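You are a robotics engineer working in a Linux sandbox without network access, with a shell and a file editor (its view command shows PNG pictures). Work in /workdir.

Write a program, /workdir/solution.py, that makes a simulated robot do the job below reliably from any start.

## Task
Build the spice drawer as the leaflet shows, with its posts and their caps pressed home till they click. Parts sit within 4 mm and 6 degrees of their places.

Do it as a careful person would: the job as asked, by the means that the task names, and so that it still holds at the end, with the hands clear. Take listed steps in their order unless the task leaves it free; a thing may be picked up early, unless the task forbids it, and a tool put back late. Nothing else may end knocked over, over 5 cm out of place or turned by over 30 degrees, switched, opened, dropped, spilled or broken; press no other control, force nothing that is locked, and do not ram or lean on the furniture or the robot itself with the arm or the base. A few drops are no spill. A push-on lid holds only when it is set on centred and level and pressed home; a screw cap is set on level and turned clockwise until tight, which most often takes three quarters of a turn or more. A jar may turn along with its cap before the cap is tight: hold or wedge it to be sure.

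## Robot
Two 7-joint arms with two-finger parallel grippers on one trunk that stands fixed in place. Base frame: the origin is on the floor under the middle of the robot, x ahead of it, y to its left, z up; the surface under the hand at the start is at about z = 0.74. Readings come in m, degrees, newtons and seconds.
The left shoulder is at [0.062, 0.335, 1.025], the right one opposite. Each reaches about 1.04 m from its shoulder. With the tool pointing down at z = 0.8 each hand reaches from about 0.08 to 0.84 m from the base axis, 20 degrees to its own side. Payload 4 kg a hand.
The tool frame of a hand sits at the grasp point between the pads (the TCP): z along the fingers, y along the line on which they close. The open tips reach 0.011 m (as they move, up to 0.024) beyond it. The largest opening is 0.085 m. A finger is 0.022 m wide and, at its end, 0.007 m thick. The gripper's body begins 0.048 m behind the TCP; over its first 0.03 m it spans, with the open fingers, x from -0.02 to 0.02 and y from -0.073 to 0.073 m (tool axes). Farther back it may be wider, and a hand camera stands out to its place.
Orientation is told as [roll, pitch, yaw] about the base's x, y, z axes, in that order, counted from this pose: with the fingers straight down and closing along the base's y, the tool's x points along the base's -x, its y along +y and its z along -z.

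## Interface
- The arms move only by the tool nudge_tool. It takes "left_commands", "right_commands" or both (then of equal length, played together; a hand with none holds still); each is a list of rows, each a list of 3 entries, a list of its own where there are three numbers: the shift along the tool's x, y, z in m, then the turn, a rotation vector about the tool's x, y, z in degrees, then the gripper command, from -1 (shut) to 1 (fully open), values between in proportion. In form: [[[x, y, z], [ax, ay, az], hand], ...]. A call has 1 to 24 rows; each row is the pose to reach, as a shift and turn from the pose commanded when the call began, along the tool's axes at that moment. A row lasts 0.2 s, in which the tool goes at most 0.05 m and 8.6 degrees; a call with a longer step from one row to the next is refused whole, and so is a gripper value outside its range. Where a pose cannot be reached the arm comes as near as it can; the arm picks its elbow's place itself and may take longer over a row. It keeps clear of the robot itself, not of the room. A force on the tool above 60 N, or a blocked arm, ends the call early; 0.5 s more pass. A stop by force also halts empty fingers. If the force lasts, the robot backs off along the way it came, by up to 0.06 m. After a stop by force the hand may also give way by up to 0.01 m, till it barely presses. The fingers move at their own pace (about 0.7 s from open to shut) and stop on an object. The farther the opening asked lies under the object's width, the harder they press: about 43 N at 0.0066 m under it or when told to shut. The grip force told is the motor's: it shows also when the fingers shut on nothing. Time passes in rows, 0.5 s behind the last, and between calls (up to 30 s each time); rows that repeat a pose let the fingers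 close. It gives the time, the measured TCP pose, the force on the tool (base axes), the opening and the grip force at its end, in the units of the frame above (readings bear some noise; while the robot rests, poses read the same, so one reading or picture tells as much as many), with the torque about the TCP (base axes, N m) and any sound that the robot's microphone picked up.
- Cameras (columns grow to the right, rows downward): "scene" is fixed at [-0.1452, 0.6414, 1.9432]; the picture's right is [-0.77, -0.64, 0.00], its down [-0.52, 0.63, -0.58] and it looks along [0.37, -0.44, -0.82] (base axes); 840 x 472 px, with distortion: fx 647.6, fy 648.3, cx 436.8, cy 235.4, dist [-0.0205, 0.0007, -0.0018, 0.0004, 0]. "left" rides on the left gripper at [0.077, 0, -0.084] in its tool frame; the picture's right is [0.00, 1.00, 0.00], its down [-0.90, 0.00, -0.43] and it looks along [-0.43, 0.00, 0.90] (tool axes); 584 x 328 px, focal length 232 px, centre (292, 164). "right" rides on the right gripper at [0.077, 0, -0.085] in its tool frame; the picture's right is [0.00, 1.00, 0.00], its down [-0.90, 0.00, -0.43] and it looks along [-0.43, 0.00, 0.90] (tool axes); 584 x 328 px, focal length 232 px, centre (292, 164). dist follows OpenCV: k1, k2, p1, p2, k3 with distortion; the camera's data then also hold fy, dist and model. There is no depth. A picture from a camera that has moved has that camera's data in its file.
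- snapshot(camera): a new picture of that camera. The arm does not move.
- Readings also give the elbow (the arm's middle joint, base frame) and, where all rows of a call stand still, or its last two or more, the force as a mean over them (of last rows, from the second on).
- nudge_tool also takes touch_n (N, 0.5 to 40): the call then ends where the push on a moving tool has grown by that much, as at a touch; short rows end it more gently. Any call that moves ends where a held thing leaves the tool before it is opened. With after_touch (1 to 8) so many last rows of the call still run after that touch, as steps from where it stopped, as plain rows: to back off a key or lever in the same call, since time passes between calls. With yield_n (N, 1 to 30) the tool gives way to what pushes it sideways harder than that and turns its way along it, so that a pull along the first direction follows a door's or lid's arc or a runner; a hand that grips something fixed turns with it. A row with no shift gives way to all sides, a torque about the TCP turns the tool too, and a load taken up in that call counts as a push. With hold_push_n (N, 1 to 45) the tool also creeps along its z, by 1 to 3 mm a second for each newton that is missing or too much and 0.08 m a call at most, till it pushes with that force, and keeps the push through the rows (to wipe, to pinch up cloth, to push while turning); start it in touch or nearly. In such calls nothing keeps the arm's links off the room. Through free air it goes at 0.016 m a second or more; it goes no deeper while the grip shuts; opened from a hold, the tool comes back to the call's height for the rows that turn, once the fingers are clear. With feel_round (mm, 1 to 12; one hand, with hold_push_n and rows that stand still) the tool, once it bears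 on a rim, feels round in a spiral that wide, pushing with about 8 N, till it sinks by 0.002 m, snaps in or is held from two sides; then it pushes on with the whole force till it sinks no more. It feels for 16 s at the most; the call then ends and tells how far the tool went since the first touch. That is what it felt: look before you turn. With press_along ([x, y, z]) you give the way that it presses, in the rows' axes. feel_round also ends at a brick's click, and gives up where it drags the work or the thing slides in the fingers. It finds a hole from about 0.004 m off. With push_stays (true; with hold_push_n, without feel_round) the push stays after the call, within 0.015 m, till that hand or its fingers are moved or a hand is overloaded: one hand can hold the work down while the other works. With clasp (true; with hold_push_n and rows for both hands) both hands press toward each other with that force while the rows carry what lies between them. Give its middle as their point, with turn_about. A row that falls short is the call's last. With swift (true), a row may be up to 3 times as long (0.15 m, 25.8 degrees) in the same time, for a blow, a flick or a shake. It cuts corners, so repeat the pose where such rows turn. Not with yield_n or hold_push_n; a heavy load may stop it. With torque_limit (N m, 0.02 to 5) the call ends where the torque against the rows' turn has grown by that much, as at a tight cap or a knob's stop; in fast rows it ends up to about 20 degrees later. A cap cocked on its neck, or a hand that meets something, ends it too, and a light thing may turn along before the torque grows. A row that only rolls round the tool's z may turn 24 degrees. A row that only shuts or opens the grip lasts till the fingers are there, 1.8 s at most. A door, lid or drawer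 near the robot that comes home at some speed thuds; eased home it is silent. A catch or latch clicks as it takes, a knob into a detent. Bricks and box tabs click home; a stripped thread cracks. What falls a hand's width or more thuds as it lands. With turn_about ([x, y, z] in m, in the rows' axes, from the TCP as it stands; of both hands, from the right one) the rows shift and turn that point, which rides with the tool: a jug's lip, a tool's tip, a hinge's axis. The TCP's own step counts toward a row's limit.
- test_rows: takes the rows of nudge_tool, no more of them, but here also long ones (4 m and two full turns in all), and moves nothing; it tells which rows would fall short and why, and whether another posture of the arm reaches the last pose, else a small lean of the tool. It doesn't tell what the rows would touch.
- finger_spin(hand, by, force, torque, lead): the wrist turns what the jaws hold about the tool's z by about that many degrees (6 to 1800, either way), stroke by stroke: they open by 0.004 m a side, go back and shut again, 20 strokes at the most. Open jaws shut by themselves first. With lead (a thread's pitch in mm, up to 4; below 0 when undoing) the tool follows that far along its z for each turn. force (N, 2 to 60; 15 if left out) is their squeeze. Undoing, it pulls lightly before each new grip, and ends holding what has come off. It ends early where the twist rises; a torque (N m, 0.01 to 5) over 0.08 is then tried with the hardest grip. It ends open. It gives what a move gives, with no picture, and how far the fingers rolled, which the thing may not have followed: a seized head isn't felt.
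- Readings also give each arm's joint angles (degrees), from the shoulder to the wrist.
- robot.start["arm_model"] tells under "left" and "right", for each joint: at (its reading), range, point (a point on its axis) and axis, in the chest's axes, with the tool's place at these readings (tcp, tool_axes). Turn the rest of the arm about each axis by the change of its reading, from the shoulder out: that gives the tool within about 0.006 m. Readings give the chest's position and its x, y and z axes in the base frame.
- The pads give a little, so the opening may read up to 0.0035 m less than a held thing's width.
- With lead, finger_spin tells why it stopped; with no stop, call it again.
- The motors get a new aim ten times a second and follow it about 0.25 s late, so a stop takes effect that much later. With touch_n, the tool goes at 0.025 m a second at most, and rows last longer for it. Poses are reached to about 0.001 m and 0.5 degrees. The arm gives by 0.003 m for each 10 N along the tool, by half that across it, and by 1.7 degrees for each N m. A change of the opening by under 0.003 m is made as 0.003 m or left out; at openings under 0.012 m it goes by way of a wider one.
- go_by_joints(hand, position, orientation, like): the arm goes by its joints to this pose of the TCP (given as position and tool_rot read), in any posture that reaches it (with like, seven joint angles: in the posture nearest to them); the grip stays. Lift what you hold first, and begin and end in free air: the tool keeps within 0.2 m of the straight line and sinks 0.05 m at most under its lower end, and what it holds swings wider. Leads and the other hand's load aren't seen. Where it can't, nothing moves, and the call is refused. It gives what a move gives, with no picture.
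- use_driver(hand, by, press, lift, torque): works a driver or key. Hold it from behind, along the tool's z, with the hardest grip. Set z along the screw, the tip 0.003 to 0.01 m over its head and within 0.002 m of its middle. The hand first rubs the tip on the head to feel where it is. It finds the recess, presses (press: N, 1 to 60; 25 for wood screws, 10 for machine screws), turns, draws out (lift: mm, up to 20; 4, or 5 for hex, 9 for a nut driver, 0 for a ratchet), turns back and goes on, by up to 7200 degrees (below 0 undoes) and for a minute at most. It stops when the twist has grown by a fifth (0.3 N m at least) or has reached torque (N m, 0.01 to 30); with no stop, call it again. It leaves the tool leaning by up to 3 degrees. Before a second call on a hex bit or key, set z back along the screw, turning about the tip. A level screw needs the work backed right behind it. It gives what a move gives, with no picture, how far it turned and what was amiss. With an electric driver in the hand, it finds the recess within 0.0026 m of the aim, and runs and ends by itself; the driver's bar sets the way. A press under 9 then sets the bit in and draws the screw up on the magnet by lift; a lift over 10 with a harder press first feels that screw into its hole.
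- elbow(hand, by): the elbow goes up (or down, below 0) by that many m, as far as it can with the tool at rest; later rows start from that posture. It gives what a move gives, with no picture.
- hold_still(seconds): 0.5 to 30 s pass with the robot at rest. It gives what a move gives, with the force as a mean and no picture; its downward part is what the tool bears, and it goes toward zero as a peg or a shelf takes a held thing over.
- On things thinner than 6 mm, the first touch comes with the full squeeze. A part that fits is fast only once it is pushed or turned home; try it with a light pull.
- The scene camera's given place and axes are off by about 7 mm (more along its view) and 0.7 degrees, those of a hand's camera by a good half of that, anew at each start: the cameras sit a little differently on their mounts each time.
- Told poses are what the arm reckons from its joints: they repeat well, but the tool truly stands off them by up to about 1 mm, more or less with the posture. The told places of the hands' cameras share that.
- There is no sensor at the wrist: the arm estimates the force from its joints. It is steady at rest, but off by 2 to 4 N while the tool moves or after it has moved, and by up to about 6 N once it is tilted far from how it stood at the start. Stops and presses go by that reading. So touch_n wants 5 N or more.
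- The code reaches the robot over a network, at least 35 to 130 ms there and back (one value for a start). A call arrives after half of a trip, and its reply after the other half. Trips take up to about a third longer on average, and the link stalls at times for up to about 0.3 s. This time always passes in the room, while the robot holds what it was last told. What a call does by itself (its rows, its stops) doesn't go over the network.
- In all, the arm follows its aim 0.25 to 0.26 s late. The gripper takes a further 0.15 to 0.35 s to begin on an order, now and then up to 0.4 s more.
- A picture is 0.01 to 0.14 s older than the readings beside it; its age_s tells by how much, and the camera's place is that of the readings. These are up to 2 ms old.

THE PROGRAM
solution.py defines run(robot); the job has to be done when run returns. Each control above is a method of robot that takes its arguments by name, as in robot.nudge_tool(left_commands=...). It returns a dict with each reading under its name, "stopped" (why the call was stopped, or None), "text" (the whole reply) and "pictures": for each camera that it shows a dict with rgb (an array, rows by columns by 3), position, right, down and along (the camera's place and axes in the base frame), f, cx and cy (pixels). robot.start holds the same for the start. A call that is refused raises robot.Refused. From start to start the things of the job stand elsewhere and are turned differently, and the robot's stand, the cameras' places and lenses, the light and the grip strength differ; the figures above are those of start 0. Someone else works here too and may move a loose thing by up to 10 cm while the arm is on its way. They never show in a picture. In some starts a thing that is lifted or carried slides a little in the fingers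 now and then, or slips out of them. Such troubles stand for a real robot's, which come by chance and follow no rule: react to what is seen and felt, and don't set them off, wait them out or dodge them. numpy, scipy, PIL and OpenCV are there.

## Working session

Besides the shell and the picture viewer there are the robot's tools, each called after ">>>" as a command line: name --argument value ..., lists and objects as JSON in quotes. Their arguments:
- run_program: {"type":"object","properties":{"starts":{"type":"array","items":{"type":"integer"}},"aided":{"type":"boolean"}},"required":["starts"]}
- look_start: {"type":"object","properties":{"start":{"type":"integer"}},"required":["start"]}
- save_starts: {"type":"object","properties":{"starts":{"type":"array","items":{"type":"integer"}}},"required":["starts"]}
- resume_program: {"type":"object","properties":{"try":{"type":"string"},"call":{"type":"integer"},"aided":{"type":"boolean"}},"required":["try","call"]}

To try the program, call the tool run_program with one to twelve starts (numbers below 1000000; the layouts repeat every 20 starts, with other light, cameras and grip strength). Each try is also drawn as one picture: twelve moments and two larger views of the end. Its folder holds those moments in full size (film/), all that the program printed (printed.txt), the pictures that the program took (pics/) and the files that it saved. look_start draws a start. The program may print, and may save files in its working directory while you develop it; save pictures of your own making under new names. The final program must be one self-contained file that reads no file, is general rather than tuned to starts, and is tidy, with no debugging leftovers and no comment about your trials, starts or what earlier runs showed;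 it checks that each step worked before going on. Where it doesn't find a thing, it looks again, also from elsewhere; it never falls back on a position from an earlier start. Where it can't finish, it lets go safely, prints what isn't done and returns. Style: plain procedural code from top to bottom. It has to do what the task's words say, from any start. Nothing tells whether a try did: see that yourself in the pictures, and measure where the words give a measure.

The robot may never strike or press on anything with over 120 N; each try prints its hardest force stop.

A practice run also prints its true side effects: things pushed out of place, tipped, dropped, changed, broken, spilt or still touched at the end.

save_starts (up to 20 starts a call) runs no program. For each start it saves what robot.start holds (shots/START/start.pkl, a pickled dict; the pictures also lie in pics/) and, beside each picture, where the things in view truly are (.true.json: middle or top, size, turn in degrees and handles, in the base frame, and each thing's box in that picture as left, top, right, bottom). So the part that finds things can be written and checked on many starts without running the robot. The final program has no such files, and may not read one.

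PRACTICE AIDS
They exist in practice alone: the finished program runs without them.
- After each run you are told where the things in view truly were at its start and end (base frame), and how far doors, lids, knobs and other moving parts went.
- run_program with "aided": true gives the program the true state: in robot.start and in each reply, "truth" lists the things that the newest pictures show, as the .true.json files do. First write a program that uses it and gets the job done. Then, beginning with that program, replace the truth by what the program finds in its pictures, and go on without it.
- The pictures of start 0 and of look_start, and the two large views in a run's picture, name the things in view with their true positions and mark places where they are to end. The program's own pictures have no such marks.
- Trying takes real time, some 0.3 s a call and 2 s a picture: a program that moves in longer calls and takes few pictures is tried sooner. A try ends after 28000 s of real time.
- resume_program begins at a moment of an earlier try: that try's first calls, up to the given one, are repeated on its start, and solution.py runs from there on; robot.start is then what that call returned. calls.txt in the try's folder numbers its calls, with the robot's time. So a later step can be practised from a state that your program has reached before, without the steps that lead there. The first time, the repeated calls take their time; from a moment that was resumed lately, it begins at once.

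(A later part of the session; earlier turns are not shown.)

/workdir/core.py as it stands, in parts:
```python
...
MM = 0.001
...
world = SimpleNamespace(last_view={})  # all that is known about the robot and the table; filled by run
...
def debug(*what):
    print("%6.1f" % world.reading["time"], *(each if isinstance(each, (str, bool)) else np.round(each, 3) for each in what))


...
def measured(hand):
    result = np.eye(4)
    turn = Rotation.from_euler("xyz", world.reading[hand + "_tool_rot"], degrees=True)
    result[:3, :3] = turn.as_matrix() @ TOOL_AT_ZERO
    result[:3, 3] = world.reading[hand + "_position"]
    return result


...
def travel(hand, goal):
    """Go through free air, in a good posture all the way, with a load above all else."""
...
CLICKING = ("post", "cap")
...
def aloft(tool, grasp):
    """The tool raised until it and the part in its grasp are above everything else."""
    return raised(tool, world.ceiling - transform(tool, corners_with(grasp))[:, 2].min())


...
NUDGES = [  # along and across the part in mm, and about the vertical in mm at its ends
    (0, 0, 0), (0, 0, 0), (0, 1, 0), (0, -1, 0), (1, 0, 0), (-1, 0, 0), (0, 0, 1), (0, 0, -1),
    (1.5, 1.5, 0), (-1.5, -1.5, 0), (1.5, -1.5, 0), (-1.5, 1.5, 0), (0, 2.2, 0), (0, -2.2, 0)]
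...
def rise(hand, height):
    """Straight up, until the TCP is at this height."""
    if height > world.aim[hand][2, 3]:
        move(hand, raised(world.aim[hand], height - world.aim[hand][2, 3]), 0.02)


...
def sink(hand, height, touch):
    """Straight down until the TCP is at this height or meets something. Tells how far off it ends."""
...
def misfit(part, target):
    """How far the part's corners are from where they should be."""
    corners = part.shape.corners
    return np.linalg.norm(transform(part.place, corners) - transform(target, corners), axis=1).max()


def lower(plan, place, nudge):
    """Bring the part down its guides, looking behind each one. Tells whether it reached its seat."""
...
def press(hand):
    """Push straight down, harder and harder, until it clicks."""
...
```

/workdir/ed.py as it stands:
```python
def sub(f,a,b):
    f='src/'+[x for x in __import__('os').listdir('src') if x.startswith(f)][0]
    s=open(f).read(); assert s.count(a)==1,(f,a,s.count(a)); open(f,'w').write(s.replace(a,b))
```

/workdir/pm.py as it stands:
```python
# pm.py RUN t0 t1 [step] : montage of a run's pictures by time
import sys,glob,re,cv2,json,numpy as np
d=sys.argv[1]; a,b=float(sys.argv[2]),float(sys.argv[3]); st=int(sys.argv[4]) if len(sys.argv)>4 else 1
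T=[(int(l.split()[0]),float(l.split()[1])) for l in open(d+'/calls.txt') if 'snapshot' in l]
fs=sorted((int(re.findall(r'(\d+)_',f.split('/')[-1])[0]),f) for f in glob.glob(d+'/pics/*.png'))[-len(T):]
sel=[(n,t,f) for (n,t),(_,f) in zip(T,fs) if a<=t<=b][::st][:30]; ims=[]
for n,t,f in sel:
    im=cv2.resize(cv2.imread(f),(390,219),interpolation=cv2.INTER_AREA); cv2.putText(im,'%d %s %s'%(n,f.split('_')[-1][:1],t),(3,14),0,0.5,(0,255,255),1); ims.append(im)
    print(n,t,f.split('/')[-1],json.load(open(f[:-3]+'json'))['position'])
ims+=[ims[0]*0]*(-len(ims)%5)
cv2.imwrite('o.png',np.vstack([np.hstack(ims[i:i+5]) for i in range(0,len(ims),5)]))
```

```bash
cd /workdir; awk '$1+0>1436 && $1+0<1450' runs/036_start320/debug.txt | cut -c1-170; awk '$2+0>1434 && $2+0<1460' runs/036_start320/replies.txt | cut -c1-260; echo; awk '$2+0>426 && $2+0<440' runs/036_start318/replies.txt | cut -c1-260
```

```text
1437.1   drawer right 0.752 614 [-0.06  0.34  0.  ] [-0.    0.    0.02]
1437.1   drawer left 0.75 547 [-0.33  1.29  0.47] [-0.05 -0.02  0.06]
1437.1   hold 0.812 32 [ 0.13 -0.01  0.36] [-0.01 -0.02  0.01]
1437.1   hold 0.74 77 [ 0.16 -0.18 -0.14] [-0.    0.03  0.01]
1438.5   line
1439.9   sunk 3.151 [-1.8 -0.3  5.7] [-0.16 -0.15 -0.13]
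1440.9   sunk 3.151 [-2.  -0.5  5.6] [-0.15 -0.26 -0.16]
1443.6   drawer right 0.333 586 [ 0.15 -0.3   0.  ] [ 0.    0.   -0.12]
1443.6   drawer left 0.383 494 [ 3.28 -0.73  0.3 ] [-0.01 -0.04  0.55]
1443.6   hold 0.844 32 [-0.01 -0.03  0.56] [-0.    0.06  0.  ]
1443.6   hold 0.705 78 [-0.34  0.22 -0.2 ] [ 0.   -0.03 -0.01]
1444.9   drawer right 0.323 604 [ 0.16 -0.39  0.  ] [-0.    0.   -0.23]
1444.9   drawer left 0.364 478 [ 3.4  -2.53  0.47] [ 0.04 -0.03  0.35]
1444.9   hold 0.812 32 [2.15 0.02 1.18] [0.  0.1 0. ]
1444.9   hold 0.58 81 [-0.43 -0.1   0.32] [0.01 0.09 0.01]
1446.3   drawer right 0.326 589 [ 1.17 -1.22  0.  ] [ 0.   -0.   -0.57]
1446.3   drawer left 0.378 481 [ 3.55 -2.39  0.44] [ 0.01 -0.03  0.89]
1446.3   hold 0.703 37 [-0.09 -0.03  0.44] [-0.01  0.01  0.01]
1446.3   hold 0.639 83 [-0.38  0.02  0.1 ] [-0.02  0.05  0.02]
1447.7   drawer right 0.303 595 [ 1.22 -0.5  -0.  ] [ 0.  -0.  -0.3]
1447.7 TROUBLE Trouble( the drawer is not where it was [ 0.48 -0.    0.76]
883 1435.5 go_by left [0.3941, 0.3078, 0.9488] [-0.3, 0.3, 2.1] [0.08, 0.05, 0.1] 0.0296 0.1 [-83  25 -83 127   6  34 122] 
886 1437.1 nudge right [0.5708, 0.1343, 0.8872] [0.6, -0.4, 2.5] [0.09, 0.05, -0.22] 0.0308 42.0 [ 33  60 -23  39  16  78  42] 
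889 1438.5 nudge right [0.5711, 0.1337, 0.8815] [-0.5, 1.1, 1.4] [-0.22, -0.24, -0.19] 0.0308 41.7 [ 33  61 -23  39  17  78  42] 
890 1439.9 nudge right [0.5708, 0.1347, 0.8752] [-1.8, -0.3, 5.7] [-0.16, -0.15, -0.13] 0.0308 41.8 [ 33  61 -23  40  17  77  42] 
891 1440.9 nudge right [0.5709, 0.1347, 0.8752] [-2.0, -0.5, 5.6] [-0.15, -0.26, -0.16] 0.0308 41.4 [ 33  61 -23  40  17  77  42] 
892 1441.7 nudge right [0.5703, 0.1325, 0.8798] [-1.8, -1.6, -11.6] [0.39, -0.34, -0.18] 0.0308 41.3 [ 33  60 -23  41  16  76  42]  heard: snap
893 1442.5 go_by right [0.5702, 0.1322, 0.8892] [-1.3, -1.7, -11.6] [0.23, -0.24, -0.11] 0.0312 41.4 [ 33  60 -23  40  16  78  42] 
894 1443.6 nudge right [0.5706, 0.1343, 0.884] [0.8, 0.3, -6.4] [-0.05, 0.05, -0.09] 0.0312 42.7 [ 33  61 -23  39  16  78  42] 
897 1444.9 nudge right [0.5708, 0.1339, 0.8847] [0.4, -0.1, -6.6] [-0.05, 0.05, -0.09] 0.0312 41.3 [ 33  60 -23  39  16  78  42] 
900 1446.3 nudge right [0.5718, 0.1327, 0.8862] [-0.2, 0.1, -8.3] [0.01, -0.18, -0.09] 0.0312 42.2 [ 33  60 -23  39  16  78  42] 
903 1447.7 nudge right [0.5732, 0.1316, 0.8868] [0.1, -0.5, -8.8] [0.14, -0.33, 0.04] 0.0312 41.7 [ 33  60 -23  38  16  78  42] 
905 1450.2 go_by left [0.3625, 0.4041, 1.0146] [0.1, -0.4, 1.6] [0.25, 0.27, 0.07] 0.0296 0.1 [-101   23  -97  113   14   61  116] 
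906 1452.3 go_by left [0.3302, 0.4997, 1.0798] [0.2, -0.5, 0.1] [0.24, 0.09, 0.12] 0.0296 0.1 [-99  27 -98  97  26  87 109] 
907 1453.0 nudge right [0.5727, 0.1309, 0.8955] [-2.6, -1.8, -12.3] [0.36, -0.53, 0.02] 0.0312 41.6 [ 33  60 -23  39  16  79  42] 
908 1455.2 go_by right [0.569, 0.0016, 0.9691] [14.7, 26.1, 15.9] [0.14, -0.23, -0.37] 0.0315 41.8 [ 16  41 -27  65  14  69  53] 
909 1456.5 go_by right [0.5496, -0.0822, 0.9718] [0.0, 0.6, 1.4] [-0.06, -0.21, -0.3] 0.0 33.8 [  9  37 -30  71  15  72  57] stopped (right hand): the held thing left the tool; the commanded pose is now the measured one heard: thud
910 1457.9 nudge right [0.5475, -0.0802, 0.9683] [0.0, 1.4, 0.4] [-0.25, -0.19, -0.25] 0.0101 0.0 [  9  38 -30  71  15  72  57] 

221 427.9 nudge left [0.7649, 0.1319, 0.8625] [1.7, -0.7, -0.2] [0.1, 0.21, 0.02] 0.0241 44.5 [  9  53 -20  64  34  44 -37] 
224 429.2 nudge left [0.7646, 0.1327, 0.8564] [3.2, -0.1, -0.1] [-0.03, 0.44, 0.02] 0.0241 44.9 [  9  53 -19  65  34  43 -38] 
225 430.6 nudge left [0.7639, 0.1328, 0.8457] [3.4, 0.3, -0.6] [0.01, 0.57, -0.03] 0.0241 44.1 [  9  54 -19  66  34  42 -38] 
226 431.4 nudge left [0.7646, 0.1327, 0.8447] [2.6, 0.3, -0.2] [0.1, 0.52, 0.04] 0.0241 45.0 [  9  54 -19  65  34  42 -38] 
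227 432.2 nudge left [0.7646, 0.1327, 0.8424] [2.0, 0.0, 0.9] [0.22, 0.51, 0.11] 0.0241 44.5 [  9  54 -19  65  34  41 -38] 
228 433.0 nudge left [0.7618, 0.1276, 0.8405] [0.3, -2.9, -0.4] [-0.77, 0.64, -0.55] 0.0251 43.9 [ 10  54 -18  66  34  41 -39]  heard: snap
229 433.8 nudge left [0.7617, 0.1284, 0.8392] [0.7, 3.2, -1.9] [-0.6, 0.21, -0.47] 0.0244 44.8 [  9  54 -19  66  34  40 -38] 
230 434.9 nudge left [0.7623, 0.1275, 0.8406] [3.2, 1.0, 0.1] [-0.13, 0.36, -0.14] 0.0403 0.1 [ 10  54 -18  65  34  41 -39] 
231 436.9 nudge left [0.7619, 0.1274, 0.9643] [1.6, 0.7, 1.0] [-0.06, 0.18, -0.1] 0.0403 0.1 [  9  48 -23  56  31  57 -32] 
233 437.9 nudge right [0.7039, -0.1057, 0.9106] [1.5, -0.3, -0.9] [0.23, 0.13, -0.23] 0.0851 0.1 [ -1  49 -23  65  -5  52 -11] 
```

```bash
cd /workdir; python3 pm.py runs/036_start320 1430 1500; cp o.png o1.png
```

```text
884 1435.6 944_right.png [0.5703, 0.2031, 0.9889]
885 1435.8 945_left.png [0.3289, 0.2752, 1.0367]
887 1437.2 947_right.png [0.5704, 0.2032, 0.9794]
888 1437.5 948_left.png [0.3289, 0.2752, 1.0367]
895 1443.7 955_right.png [0.5704, 0.2032, 0.9765]
896 1443.9 956_left.png [0.3291, 0.2752, 1.0367]
898 1445.1 958_right.png [0.5706, 0.2028, 0.9769]
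899 1445.3 959_left.png [0.3291, 0.2752, 1.0367]
901 1446.4 961_right.png [0.5718, 0.2015, 0.9783]
902 1446.7 962_left.png [0.329, 0.2752, 1.0367]
904 1447.8 964_right.png [0.5736, 0.2004, 0.9786]
918 1473.8 978_right.png [0.5479, -0.0786, 1.0607]
920 1476.1 980_right.png [0.5481, -0.1879, 1.0417]
922 1479.3 982_right.png [0.6444, -0.1327, 1.0415]
924 1481.2 984_right.png [0.644, -0.0239, 1.0409]
926 1483.5 986_right.png [0.5491, 0.0303, 1.0407]
928 1486.1 988_right.png [0.4551, -0.024, 1.041]
931 1493.2 991_right.png [0.4548, -0.1339, 1.0418]
```

```bash
cd /workdir; cat > t60.py <<'EOF'
import glob,re,numpy as np,collections
R=collections.defaultdict(list)
for f in sorted(glob.glob('runs/0[23]*/debug.txt')):
    kind=None; L=open(f).read().split('\n')
    for i,l in enumerate(L):
        m=re.match(r'\s*([\d.]+) BUILD (\w+( \w+)?) (left|right)',l)
        if m: kind=m.group(2)
        if ' sunk ' in l and kind in('cap','post'):
            v=float(l.split()[2]); R[kind].append((v,f.split('/')[1],l[:70],L[i+1][:60]))
for k,v in R.items():
    a=np.array([x[0] for x in v]); print(k,len(a),np.histogram(a,[-9,-2,-1,0,1,1.5,2,2.5,3,4,5,6,7,20])[0])
    for x in v:
        if x[0]>1.5: print('   ',x[1:])
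EOF
python3 t60.py; grep -l "pop" runs/*/debug.txt
```

```text
cap 192 [ 3  3 83 55  0  0  1  5 28 12  2  0  0]
    ('026_start100', '1550.3   sunk 4.035 [0.4 0.8 7.9] [-0.29  0.36 -0.29]', '1551.6   sunk -3.065 [-1.2  1.8  1.6] [-0.16 -0.13 -0.23]')
    ('026_start103', '1440.1   sunk 3.352 [-1.2 -0.8  8.3] [-0.28  0.3  -0.03]', '1441.6   sunk 3.252 [-1.   0.6  2.2] [-0.36  0.1  -0.07]')
    ('026_start103', '1441.6   sunk 3.252 [-1.   0.6  2.2] [-0.36  0.1  -0.07]', '1443.1   drawer right 0.754 483 [0.07 0.08 0.  ] [ 0.   -0. ')
    ('026_start103', '1446.0   sunk 3.091 [-1.3 -2.2  8.3] [-0.19  0.27 -0.01]', '1447.0   sunk 3.091 [-2.6 -3.4 14.2] [-0.22  0.35  0.  ]')
    ('026_start103', '1447.0   sunk 3.091 [-2.6 -3.4 14.2] [-0.22  0.35  0.  ]', '1448.5   drawer right 0.747 483 [ 0.18 -0.16  0.  ] [ 0.   -')
    ('026_start103', '1451.6   sunk 4.613 [0.5 1.3 2.6] [-0.45  0.37  0.01]', '1452.9   sunk 4.413 [-0.5  1.7  3.4] [-0.55  0.22 -0.1 ]')
    ('026_start103', '1452.9   sunk 4.413 [-0.5  1.7  3.4] [-0.55  0.22 -0.1 ]', '1454.7   drawer right 0.733 486 [ 0.19 -0.12  0.  ] [ 0.   -')
    ('026_start106', '1693.5   sunk 3.557 [ 2.6 -0.3 -0.7] [-0.05  0.35 -0.14]', '1694.5   sunk 0.157 [ 3.3  0.4 -1.1] [-0.2   0.71 -0.22]')
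    ('028_start113', '1606.7   sunk 3.597 [-1.6 -1.1  4. ] [-0.14 -0.1   0.05]', '1607.6   sunk 3.397 [-1.4 -0.5  8.5] [-0.19 -0.13  0.05]')
    ('028_start113', '1607.6   sunk 3.397 [-1.4 -0.5  8.5] [-0.19 -0.13  0.05]', '1610.3   drawer right 0.735 524 [ 0.25  0.31 -0.  ] [-0.    ')
    ('028_start114', '1857.2   sunk 3.792 [2.6 0.5 2.7] [0.03 0.32 0.  ]', '1858.6   sunk 3.892 [3.1 0.8 2.7] [-0.03  0.39  0.01]')
    ('028_start114', '1858.6   sunk 3.892 [3.1 0.8 2.7] [-0.03  0.39  0.01]', '1861.3   drawer right 0.711 450 [ 0.18 -0.25 -0.  ] [-0.   -')
    ('028_start119', '1610.1   sunk 3.024 [0.  0.3 2.5] [-0.08  0.1   0.17]', '1611.8   sunk -2.876 [ 0.6 -0.1  1.8] [-0.05  0.1   0.18]')
    ('028_start120', '1947.4   sunk 3.908 [-1.5 -0.9  0.7] [-0.06 -0.22  0.01]', '1948.6   sunk 4.008 [-1.2 -0.1  1. ] [-0.17 -0.2   0.12]')
    ('028_start120', '1948.6   sunk 4.008 [-1.2 -0.1  1. ] [-0.17 -0.2   0.12]', '1952.2   drawer right 0.717 467 [-0.11  0.52  0.  ] [ 0.   -')
    ('033_start121', '1566.8   sunk 2.996 [-0.1  0.4  3.8] [-0.24  0.11  0.09]', '1567.5   sunk 2.996 [-1.4 -0.3  8.4] [-0.3   0.22  0.09]')
    ('033_start121', '1567.5   sunk 2.996 [-1.4 -0.3  8.4] [-0.3   0.22  0.09]', '1570.1   drawer right 0.703 538 [0.18 0.04 0.  ] [ 0.  0. -0')
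    ('033_start121', '1572.8   sunk 2.892 [ 0.2 -1.   5.3] [0.04 0.23 0.17]', '1573.6   sunk 2.892 [-1.1 -1.5 10.2] [-0.03  0.32  0.17]')
    ('033_start121', '1573.6   sunk 2.892 [-1.1 -1.5 10.2] [-0.03  0.32  0.17]', '1576.2   drawer right 0.705 545 [ 0.03 -0.01  0.  ] [ 0.    ')
    ('033_start121', '1578.8   sunk 2.796 [ 1.7 -1.6  3.4] [0.19 0.2  0.11]', '1579.5   sunk -2.704 [ 0.9 -1.1 -1.3] [0.12 0.09 0.05]')
    ('033_start121', '1683.2   sunk 2.117 [-0.8 -0.1  6. ] [-0.02  0.22  0.21]', '1683.9   press [ 0.   0.2 -0.4] [-1.5 -0.8  9.9] False')
    ('036_start312', '1532.3   sunk 3.962 [-0.8 -0.5  6.2] [-0.04  0.29  0.15]', '1533.3   sunk 3.962 [-2.7  0.3 11.4] [-0.02  0.37  0.13]')
    ('036_start312', '1533.3   sunk 3.962 [-2.7  0.3 11.4] [-0.02  0.37  0.13]', '1536.2   drawer left 0.791 282 [ 0.26 -0.14 -0.  ] [ 0.   -0')
    ('036_start312', '1539.1   sunk 4.101 [-0.5 -0.7  9.1] [0.27 0.58 0.1 ]', '1540.1   sunk 3.901 [-2.5 -0.2 14. ] [0.31 0.64 0.11]')
    ('036_start312', '1540.1   sunk 3.901 [-2.5 -0.2 14. ] [0.31 0.64 0.11]', '1543.2   drawer left 0.753 283 [-0.21 -0.08  0.  ] [-0.    0')
    ('036_start312', '1545.9   sunk 5.039 [-2.   0.   9.2] [0.27 0.19 0.18]', '1546.9   sunk 5.039 [-4.6  1.1 15.3] [0.33 0.28 0.19]')
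    ('036_start312', '1546.9   sunk 5.039 [-4.6  1.1 15.3] [0.33 0.28 0.19]', '1550.6   drawer left 0.749 291 [ 0.16  0.3  -0.  ] [ 0.   -0')
    ('036_start312', '1630.6   sunk 3.995 [-0.4 -0.2  6.8] [0.07 0.21 0.29]', '1631.6   sunk 3.895 [-2.1 -1.  13.6] [0.04 0.32 0.3 ]')
    ('036_start312', '1631.6   sunk 3.895 [-2.1 -1.  13.6] [0.04 0.32 0.3 ]', '1634.5   drawer right 0.59 500 [0.1  0.07 0.  ] [ 0.   -0.  ')
    ('036_start312', '1637.9   sunk 4.094 [-2.9  0.8  1.6] [ 0.06 -0.38  0.19]', '1638.9   sunk 4.194 [-4.3  0.1  8.5] [ 0.04 -0.27  0.22]')
    ('036_start312', '1638.9   sunk 4.194 [-4.3  0.1  8.5] [ 0.04 -0.27  0.22]', '1641.7   drawer right 0.632 492 [ 0.09 -0.22  0.  ] [-0.   -')
    ('036_start314', '1508.0   sunk 3.446 [-1.7 -0.2  6.5] [-0.06  0.03 -0.02]', '1508.9   sunk 3.346 [-2.8 -0.6 10. ] [-0.15  0.09 -0.02]')
    ('036_start314', '1508.9   sunk 3.346 [-2.8 -0.6 10. ] [-0.15  0.09 -0.02]', '1511.6   drawer right 0.694 497 [-0.1 -0.1  0. ] [ 0.    0. ')
    ('036_start314', '1624.6   sunk 3.106 [-0.5  0.4 -0.4] [-0.06  0.01  0.05]', '1625.6   sunk 0.306 [-0.4  0.6  0.7] [-0.12  0.04  0.05]')
    ('036_start318', '1882.7   sunk 3.927 [-1.3 -0.9  6.1] [0.33 0.19 0.05]', '1883.7   sunk 3.827 [-3.  -2.2 12.4] [0.41 0.3  0.09]')
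    ('036_start318', '1883.7   sunk 3.827 [-3.  -2.2 12.4] [0.41 0.3  0.09]', '1886.3   drawer right 0.69 481 [0.04 0.15 0.  ] [-0.   -0.  ')
    ('036_start320', '1439.9   sunk 3.151 [-1.8 -0.3  5.7] [-0.16 -0.15 -0.13]', '1440.9   sunk 3.151 [-2.  -0.5  5.6] [-0.15 -0.26 -0.16]')
    ('036_start320', '1440.9   sunk 3.151 [-2.  -0.5  5.6] [-0.15 -0.26 -0.16]', '1443.6   drawer right 0.333 586 [ 0.15 -0.3   0.  ] [ 0.    ')
    ('036_start321', '1504.7   sunk 4.183 [ 0.  -2.5  1.2] [0.34 0.2  0.02]', '1505.6   sunk 3.883 [-1.3 -3.4  8.7] [0.21 0.37 0.04]')
    ('036_start321', '1505.6   sunk 3.883 [-1.3 -3.4  8.7] [0.21 0.37 0.04]', '1508.3   drawer right 0.67 476 [ 0.06 -0.07  0.  ] [ 0.   -0')
    ('036_start330', '1547.5   sunk 4.143 [-0.6  0.7  2. ] [ 0.01 -0.03  0.11]', '1548.7   sunk 4.043 [-0.1  0.5  2.2] [0.08 0.03 0.11]')
    ('036_start330', '1548.7   sunk 4.043 [-0.1  0.5  2.2] [0.08 0.03 0.11]', '1551.2   drawer right 0.799 487 [-0.19 -0.59  0.  ] [ 0.   -')
    ('036_start330', '1554.2   sunk 3.888 [-0.3 -0.1  1.4] [0.1  0.02 0.09]', '1555.6   sunk 3.988 [-0.2 -0.1  1.4] [0.14 0.   0.04]')
    ('036_start330', '1555.6   sunk 3.988 [-0.2 -0.1  1.4] [0.14 0.   0.04]', '1558.1   drawer right 0.793 478 [-0.25  0.12  0.  ] [ 0.   -')
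    ('036_start330', '1560.9   sunk 3.411 [-2.1  0.6  7.8] [0.02 0.1  0.06]', '1562.3   sunk 3.011 [-0.2  0.3  0.8] [0.07 0.04 0.09]')
    ('036_start330', '1562.3   sunk 3.011 [-0.2  0.3  0.8] [0.07 0.04 0.09]', '1565.0   drawer right 0.772 465 [0.17 0.42 0.  ] [ 0.   -0. ')
    ('036_start330', '1568.0   sunk 4.319 [0.4 0.4 0.7] [-0.02  0.05  0.11]', '1569.3   sunk 4.319 [0.7 0.5 1. ] [0.01 0.08 0.09]')
    ('036_start330', '1569.3   sunk 4.319 [0.7 0.5 1. ] [0.01 0.08 0.09]', '1572.2   drawer right 0.755 473 [-0.04 -0.14  0.  ] [ 0. -0.')
post 170 [ 1  5 78 70  0  0  0  0  3 13  0  0  0]
    ('026_start100', ' 457.2   sunk 4.705 [ 0.4 -1.3  7.6] [-0.27  0.35 -0.11]', ' 458.6   sunk 4.205 [2.  0.8 0. ] [-0.19  0.32 -0.09]')
    ('026_start100', ' 458.6   sunk 4.205 [2.  0.8 0. ] [-0.19  0.32 -0.09]', ' 460.2   drawer right 0.885 174 [-0.08 -0.09  0.  ] [-0.    ')
    ('028_start118', ' 287.3   sunk 3.473 [ 2.7 -2.4 -2.1] [0.31 0.43 0.21]', ' 288.3   sunk 0.373 [ 2.7  1.2 -1.7] [-0.08  0.47  0.05]')
    ('028_start118', ' 408.6   sunk 3.764 [ 0.   0.1 -1.3] [-0.12 -0.01 -0.23]', ' 409.7   sunk 0.664 [ 0.8 -0.7 -0.1] [0.07 0.23 0.01]')
    ('028_start125', ' 566.0   sunk 4.426 [-1.3 -1.2  6.3] [-0.06  0.17  0.12]', ' 567.0   sunk 4.326 [-3.  -2.1 12.4] [-0.13  0.31  0.12]')
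    ('028_start125', ' 567.0   sunk 4.326 [-3.  -2.1 12.4] [-0.13  0.31  0.12]', ' 574.1   drawer right 0.912 34 [ 0.36 -0.11 -0.  ] [-0.   -0')
    ('028_start125', ' 576.8   sunk 4.302 [-1.3 -1.4  4.6] [0.05 0.06 0.13]', ' 577.8   sunk 4.302 [-3.  -2.  11.2] [-0.06  0.23  0.12]')
    ('028_start125', ' 577.8   sunk 4.302 [-3.  -2.  11.2] [-0.06  0.23  0.12]', ' 585.3   drawer right 0.941 34 [ 0.68 -0.16  0.  ] [-0.   -0')
    ('036_start312', ' 393.0   sunk 4.574 [-0.2  0.6  1.5] [ 0.08 -0.03 -0.05]', ' 394.0   sunk -0.726 [0.6 0.3 1.2] [0.01 0.13 0.08]')
    ('036_start317', ' 427.8   sunk 4.569 [-1.9 -1.4  5.6] [-0.21 -0.02  0.01]', ' 428.8   sunk 4.569 [-3.5 -3.2 11.9] [-0.31  0.08  0.01]')
    ('036_start317', ' 428.8   sunk 4.569 [-3.5 -3.2 11.9] [-0.31  0.08  0.01]', ' 436.3   drawer right 0.971 34 [-0.12  0.16  0.  ] [-0.   -0')
    ('036_start318', ' 297.5   sunk 4.934 [-0.2 -1.4  6.2] [0.12 0.47 0.15]', ' 298.5   sunk 4.934 [-2.4 -2.2 11.9] [0.1  0.59 0.17]')
    ('036_start318', ' 298.5   sunk 4.934 [-2.4 -2.2 11.9] [0.1  0.59 0.17]', ' 307.1   drawer right 0.967 60 [-0.53 -0.24 -0.  ] [-0.   -0')
    ('036_start318', ' 309.6   sunk 4.92 [1.8 0.  2.4] [0.02 0.43 0.09]', ' 310.6   sunk -3.68 [2.  0.4 1.1] [-0.01  0.47  0.04]')
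    ('036_start319', ' 371.9   sunk 3.356 [-1.2  2.9 -2. ] [ 0.03 -0.19 -0.02]', ' 373.2   sunk 4.556 [-1.5  0.9  0.9] [ 0.01 -0.06  0.16]')
    ('036_start319', ' 373.2   sunk 4.556 [-1.5  0.9  0.9] [ 0.01 -0.06  0.16]', ' 380.5   drawer left 0.6 40 [-2.26 -7.36  0.  ] [-0.   -0.  ')
runs/028_start115/debug.txt
runs/036_start320/debug.txt
```

```bash
cd /workdir; grep -n "pop\|!!\|TROUBLE" runs/028_start115/debug.txt | cut -c1-220 | head -20; cat > t61.py <<'EOF'
# snaps that were heard outside of a press
import glob,re
for f in sorted(glob.glob('runs/0[123]*/replies.txt')):
    L=open(f).read().split('\n'); D=open(f.replace('replies','debug')).read()
    pt={l.split()[0] for l in D.split('\n') if ' press ' in l and 'True' in l}
    n=0
    for i,l in enumerate(L):
        if 'heard' in l and ('snap' in l or 'click' in l or 'pop' in l):
            n+=1
            t='%.1f'%float(l.split()[1])
            if t not in pt: print(f.split('/')[1],l[:110],l[l.index('heard'):])
EOF
python3 t61.py
```

```text
68: 279.9 TROUBLE Trouble( the post has slipped out [ 0.58 -0.01  0.92]
112:   !! 252 475.8 stopped in row 4 (right hand): the held thing left the tool; the commanded pose is now the measured one []
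113: 475.8 TROUBLE Trouble( the post has slipped out [ 0.51 -0.29  0.86]
199:   !! 388 705.1 stopped in row 4 (left hand): the force on the tool passed its limit at 180 N (the readings are from after the stop); the commanded pose is now the measured one ['heard: pop, pop, pop, pop, thud, thud
200: 705.1 TROUBLE Trouble( the front has slipped out [0.48 0.13 0.78]
201:   !! 389 707.1 None ['heard: thud, thud, thud, thud']
204: 743.2 TROUBLE Trouble( the drawer is not where it was [0.58 0.05 0.76]
207: 780.4 TROUBLE Trouble( the drawer is not where it was [0.58 0.05 0.76]
210: 819.1 TROUBLE Trouble( the drawer is not where it was [0.58 0.05 0.76]
213: 858.0 TROUBLE Trouble( the drawer is not where it was [0.58 0.05 0.76]
216: 896.8 TROUBLE Trouble( the drawer is not where it was [0.58 0.05 0.76]
219: 935.7 TROUBLE Trouble( the drawer is not where it was [0.58 0.05 0.76]
222: 974.6 TROUBLE Trouble( the drawer is not where it was [0.58 0.05 0.76]
026_start100 1007 1551.6 nudge right [0.4005, 0.1364, 0.8672] [-1.2, 1.8, 1.6] [-0.16, -0.13, -0.23] 0.0308 38.1 [ 39  50 - heard: snap
028_start115 388 705.1 nudge left [0.5015, 0.0842, 0.8036] [3.0, 7.0, -9.1] [-0.04, 0.58, 0.19] 0.038 22.8 [ 23  55 -17  68 heard: pop, pop, pop, pop, thud, thud, thud, thud
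036_start320 892 1441.7 nudge right [0.5703, 0.1325, 0.8798] [-1.8, -1.6, -11.6] [0.39, -0.34, -0.18] 0.0308 41.3 [ 33  60  heard: snap
036_start320 1035 1755.7 nudge left [0.5629, 0.131, 0.8963] [1.1, -1.1, -0.6] [0.25, 0.22, 0.1] 0.0308 42.1 [  0  48 -41  7 heard: pop
```

```bash
cd /workdir; for r in 318 312 317; do awk '$1+0<560' runs/036_start$r/debug.txt | grep "press\|placed\|BUILD" | cut -c1-120; done | head -90
```

```text
 237.6 BUILD post right 0.319 [ 0.6  -0.28] to [ 0.77 -0.14] heading 88.229 tilt 14.999 [-1.75  0.   81.96] 0.04 
 311.4   press [0.1 0.1 0. ] [1. 0. 5.] False
 312.1   press [ 0.2  0.2 -0.1] [ 0.  -0.3  7.7] False
 312.9   press [-0.1  0.2 -0.1] [ 0.2 -0.4 10.2] False
 313.7   press [ 0.2  0.1 -0.1] [-2.1 -0.3 13.2] False
 314.5   press [ 0.2  0.2 -0.2] [-2.4 -0.7 16.3] False
 315.2   press [ 0.8  0.2 -0.4] [-2.8 -0.8 18.2] False
 316.0   press [ 1.2  0.2 -0.6] [-2.6 -0.8 19.9] False
 316.8   press [ 1.6  0.3 -0.8] [-1.5 -0.5 22.1] False
 317.6   press [-0.2  0.6 -1.8] [-4.9 -1.5 23. ] True
 321.6   placed post 0.764 487 [-0.01  0.07  0.12] [ 0.    0.   -0.42]
 367.6 BUILD post left 0.526 [ 0.6  -0.22] to [0.77 0.13] heading -0.678 tilt 25.0 [ 0.    2.8  82.33] 0.04 
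 431.4   press [ 0.7 -0.1 -1. ] [ 2.6  0.3 -0.2] False
 432.2   press [ 0.7 -0.1 -3.3] [2.  0.  0.9] False
 433.0   press [-2.1 -5.2 -5.2] [ 0.3 -2.9 -0.4] True
 539.9 BUILD post right 0.064 [ 0.6  -0.34] to [ 0.58 -0.14] heading 90.444 tilt 5.0 [-0.55  0.   80.8 ] 0.04 
 158.4 BUILD post right 0.074 [ 0.56 -0.45] to [ 0.72 -0.19] heading 90.06 tilt 15.0 [-0.   -1.75 81.96] 0.04 
 233.4   press [-0.2  0.  -2.8] [ 0.2  1.1 -0.4] False
 234.2   press [-0.1  0.1 -4.7] [-0.7  1.3 -0.3] False
 235.0   press [-0.2  0.1 -5.7] [-0.5  1.1  2.7] False
 235.8   press [-0.1  0.1 -5.8] [-1.4  0.8  6.7] False
 236.7   press [-0.2 -0.1 -5.8] [-1.8  1.5  8.9] False
 237.5   press [ 0.2  0.  -5.9] [-4.1  0.3 12. ] False
 238.3   press [-0.1  0.  -6. ] [-4.   0.4 14.7] True
 242.4   placed post 0.68 537 [-0.05  0.11  0.  ] [-0.    0.    0.08]
 253.0 BUILD post left 0.449 [ 0.56 -0.27] to [0.72 0.09] heading -90.5 tilt 25.0 [ 2.8  -0.   82.33] 0.04 
 309.8   press [ 0.  -0.2 -2.8] [ 0.6 -0.7  0.8] False
 310.6   press [ 0.  -0.2 -3.8] [0.  0.  3.1] False
 311.5   press [ 0.  -0.2 -3.9] [-1.1  0.4  7.3] False
 312.3   press [ 0.1 -0.2 -3.9] [-1.7  0.7  9.8] False
 313.1   press [-0.1  0.2 -3.9] [-1.6  0.1 12.4] False
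 314.0   press [ 0.2 -0.1 -4. ] [-3.3  1.4 16.3] False
 314.8   press [ 0.1 -0.1 -4. ] [-2.9  1.5 18.2] False
 315.6   press [ 0.3  0.1 -4.1] [-4.1  1.3 21.5] False
 316.4   press [-0.4 -0.3 -5.2] [-5.4  2.  24.2] True
 320.5   placed post 0.704 453 [-0.03  0.03  0.03] [0.   0.   0.19]
 329.5 BUILD post right 0.065 [ 0.56 -0.39] to [ 0.55 -0.19] heading -89.272 tilt 5.0 [ 0.55 -0.   80.8 ] 0.04 
 394.8   press [ 0.1  0.1 -2.2] [0.4 0.5 1.8] False
 395.7   press [ 0.2  0.1 -3.6] [-0.1  1.2  1.8] False
 396.5   press [ 0.3  0.2 -3.7] [-1.2  0.7  6.6] False
 397.3   press [ 0.3  0.  -3.7] [-1.4  1.2  9.9] False
 398.1   press [ 0.3  0.  -3.8] [-2.7  0.8 15.1] False
 399.0   press [ 0.4  0.1 -3.9] [-3.7  0.4 18.7] False
 399.8   press [-0.3 -0.2 -4.8] [-4.2 -0.3 22.6] True
 403.9   placed post 0.661 602 [0.04 0.33 0.18] [-0.   -0.    0.52]
 416.2 BUILD post right 0.071 [ 0.56 -0.33] to [0.55 0.09] heading 2.727 tilt 5.0 [-0.    0.55 80.8 ] 0.04 
 461.5   press [-0.4  0.  -3. ] [-1.9  1.1 -0.8] False
 462.3   press [-0.2  0.2 -3.4] [-1.4  0.7  2.8] False
 463.1   press [-0.1  0.4 -3.4] [-2.3 -0.2  6.3] False
 464.0   press [ 0.   0.2 -3.4] [-3.1  0.3  9.4] False
 464.8   press [ 0.   0.3 -3.5] [-3.9 -1.3 13.7] False
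 465.6   press [ 0.1  0.3 -3.5] [-4.2 -1.7 16.4] False
 466.4   press [ 0.2  0.2 -3.5] [-4.6 -2.8 20.1] False
 467.3   press [ 0.6  0.2 -3.6] [-4.4 -1.9 23.3] False
 468.1   press [ 0.6  0.2 -3.8] [-4.6 -1.9 25.6] False
 468.9   press [ 0.3 -0.2 -8.1] [-5.  -3.9 25. ] True
 473.0   placed post 0.689 588 [-0.1  -0.01 -0.12] [-0.   -0.   -0.21]
 480.6 BUILD front left 0.531 [0.62 0.17] to [ 0.55 -0.05] heading 0.056 tilt 15.0 [28.66  0.   71.27] 0.022 
 547.8   placed front 0.626 425 [ 0.68 -0.37  0.08] [-0.   -0.    0.06]
 153.0 BUILD post right 0.288 [ 0.56 -0.29] to [ 0.77 -0.08] heading 89.303 tilt 15.001 [-1.75  0.   81.96] 0.04 
 228.0   press [ 0.1 -0.1 -3.1] [-0.7  1.9 -0.4] False
 228.8   press [ 0.1 -0.2 -3.9] [-0.5  2.4 -0.1] False
 229.6   press [ 0.1  0.1 -4. ] [-0.9  1.7  3.5] False
 230.3   press [ 0.4  0.2 -4. ] [-1.8  1.6  5.9] False
 231.1   press [ 0.2  0.1 -4.1] [-1.6  1.2  8.4] False
 231.9   press [ 0.1  0.2 -4.1] [-1.9  0.6 10.8] False
 232.7   press [ 0.3  0.2 -4.2] [-3.3  0.  14.6] False
 233.5   press [ 0.2  0.2 -5.2] [-4.6  0.3 15.6] True
 237.4   placed post 0.626 479 [ 0.08 -0.03  0.06] [ 0.   -0.    0.35]
 244.7 BUILD post left 0.109 [ 0.56 -0.17] to [0.71 0.19] heading -90.343 tilt 15.0 [ 1.75 -0.   81.96] 0.04 
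 304.8   press [ 0.  -0.2 -2.5] [-2.6 -0.5 -0.8] False
 306.3   press [ 0.1 -0.1 -4.2] [-2.8 -0.6  1.5] False
 307.1   press [ 0.   0.  -4.2] [-2.4 -0.9  3.6] False
 307.9   press [ 0.4 -0.1 -4.3] [-4.8  0.   8.3] False
 308.6   press [ 0.2  0.  -4.3] [-4.7 -0.5 10.5] False
 309.4   press [ 0.2 -0.1 -4.4] [-5.9 -0.1 14.4] False
 310.2   press [-0.3  0.  -5.4] [-7.9  1.1 16.9] True
 314.2   placed post 0.708 479 [-0.07  0.03  0.07] [ 0.    0.   -0.52]
 324.4 BUILD post right 0.097 [ 0.56 -0.23] to [ 0.6  -0.12] heading -0.202 tilt 5.001 [-0.    0.55 80.8 ] 0.04 
 373.4   press [ 0.2  0.  -2.4] [-0.2  1.2 -1.4] False
 374.2   press [ 0.1 -0.1 -4.3] [ 0.3  1.3 -0.8] False
 375.0   press [ 0.3  0.  -4.4] [-0.8  0.8  3.9] False
 375.8   press [ 0.3  0.3 -4.4] [-2.6 -0.6  7.6] False
 376.6   press [ 0.1  0.3 -4.5] [-2.  -0.2 10.6] False
 377.4   press [ 0.  -0.1 -5.5] [-3.1 -0.8 13.9] True
 381.4   placed post 0.647 535 [-0.06 -0.07 -0.01] [-0.    0.    0.15]
 387.9 BUILD post right 0.099 [ 0.56 -0.35] to [0.54 0.15] heading -0.568 tilt 5.0 [-0.    0.55 80.8 ] 0.04 
 439.8   press [ 0.   0.1 -2.5] [-0.3  0.9 -0.7] False
 440.6   press [-0.1  0.  -4.5] [-0.1  0.   0.5] False
 441.3   press [-0.1  0.1 -4.6] [-0.7 -0.7  4.1] False
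```

```bash
cd /workdir; cat > t62.py <<'EOF'
import glob,re,numpy as np
n=0
for f in sorted(glob.glob('runs/0[23]*/replies.txt')):
    for l in open(f):
        m=re.findall(r'\[([^\]]*)\]',l)
        if len(m)<3 or 'REFUSED' in l: continue
        F=np.array([float(x) for x in m[1].split(',')]); n+=1
        if F[2]<-7 or np.linalg.norm(F[:2])>15: print(f.split('/')[1],l[:130].strip())
print(n)
EOF
python3 t62.py | awk '{c[$1]++; if (c[$1]<=6) print}' | head -70
```

```text
020_start69 776 1483.8 nudge right [0.6664, -0.2028, 0.7754] [31.0, 4.6, 6.9] [0.17, 0.07, -0.03] 0.0 24.8
028_start115 388 705.1 nudge left [0.5015, 0.0842, 0.8036] [3.0, 7.0, -9.1] [-0.04, 0.58, 0.19] 0.038 22.8 [ 23  55 -17  68  18  77  31] stoppe
036_start320 892 1441.7 nudge right [0.5703, 0.1325, 0.8798] [-1.8, -1.6, -11.6] [0.39, -0.34, -0.18] 0.0308 41.3 [ 33  60 -23  41  16  76  42]
036_start320 893 1442.5 go_by right [0.5702, 0.1322, 0.8892] [-1.3, -1.7, -11.6] [0.23, -0.24, -0.11] 0.0312 41.4 [ 33  60 -23  40  16  78  42]
036_start320 900 1446.3 nudge right [0.5718, 0.1327, 0.8862] [-0.2, 0.1, -8.3] [0.01, -0.18, -0.09] 0.0312 42.2 [ 33  60 -23  39  16  78  42]
036_start320 903 1447.7 nudge right [0.5732, 0.1316, 0.8868] [0.1, -0.5, -8.8] [0.14, -0.33, 0.04] 0.0312 41.7 [ 33  60 -23  38  16  78  42]
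036_start320 907 1453.0 nudge right [0.5727, 0.1309, 0.8955] [-2.6, -1.8, -12.3] [0.36, -0.53, 0.02] 0.0312 41.6 [ 33  60 -23  39  16  79  42]
036_start320 908 1455.2 go_by right [0.569, 0.0016, 0.9691] [14.7, 26.1, 15.9] [0.14, -0.23, -0.37] 0.0315 41.8 [ 16  41 -27  65  14  69  53]
35577
```

```bash
cd /workdir; python3 - <<'EOF'
from ed import sub
sub('f_', '''def let_go(plan, opening):
''', '''def back_out(plan, seat, clear):
    """Lift the part out of its guides. Tells whether it came, for it may yet click in as the push eases."""
    hand, home = plan.hand, (seat @ plan.grasp.tool)[2, 3]
    for height in measured(hand)[2, 3] + 2 * MM, home + clear:
        rise(hand, height)
        if world.clicked:
            debug("NOTE late click")
            sink(hand, home, 8)
            return False
    travel(hand, aloft(world.aim[hand], plan.grasp))
    return True


def let_go(plan, opening):
''')
sub('f_', '''    world.clicked = False
    for nudge in NUDGES:
        if lower(plan, place, nudge) and (part.kind not in CLICKING or press(hand)):
            break
        rise(hand, (bottom.place @ place @ plan.grasp.tool)[2, 3] + clear)
        travel(hand, aloft(world.aim[hand], plan.grasp))
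    else:
''', '''    for nudge in NUDGES:
        seated = lower(plan, place, nudge) and (part.kind not in CLICKING or press(hand))
        if seated or not back_out(plan, bottom.place @ place, clear):
            break
    else:
''')
sub('f_', '''    world.missed, world.finds = world.missed[:-2], []
''', '''    world.missed, world.finds, world.clicked = world.missed[:-2], [], False
''')
sub('g_', '''            if kind == part.kind and kind not in CLICKING and misfit(part, world.parts[0].place @ seat @ turn) < 4 * MM:
''', '''            home = kind == part.kind and misfit(part, world.parts[0].place @ seat @ turn) < 4 * MM
            if home and (kind not in CLICKING or world.clicked):
''')
EOF
grep -n "clicked" src/*.py
```

```text
src/b_arm.py:20:    world.clicked = world.clicked or any(
src/f_handling.py:117:    world.missed, world.finds, world.clicked = world.missed[:-2], [], False
src/f_handling.py:224:        if world.clicked or force_on(hand)[2] > 50:
src/f_handling.py:228:        debug("  press", (measured(hand)[:3, 3] - spot) * 1e3, force_on(hand), world.clicked)
src/f_handling.py:230:    return world.clicked
src/f_handling.py:238:        if world.clicked:
src/g_main.py:8:                       busy="left", clicked=False, searched=False, troubles=0, ceiling=SAFE_Z, site=None)
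src/g_main.py:66:            if home and (kind not in CLICKING or world.clicked):
```

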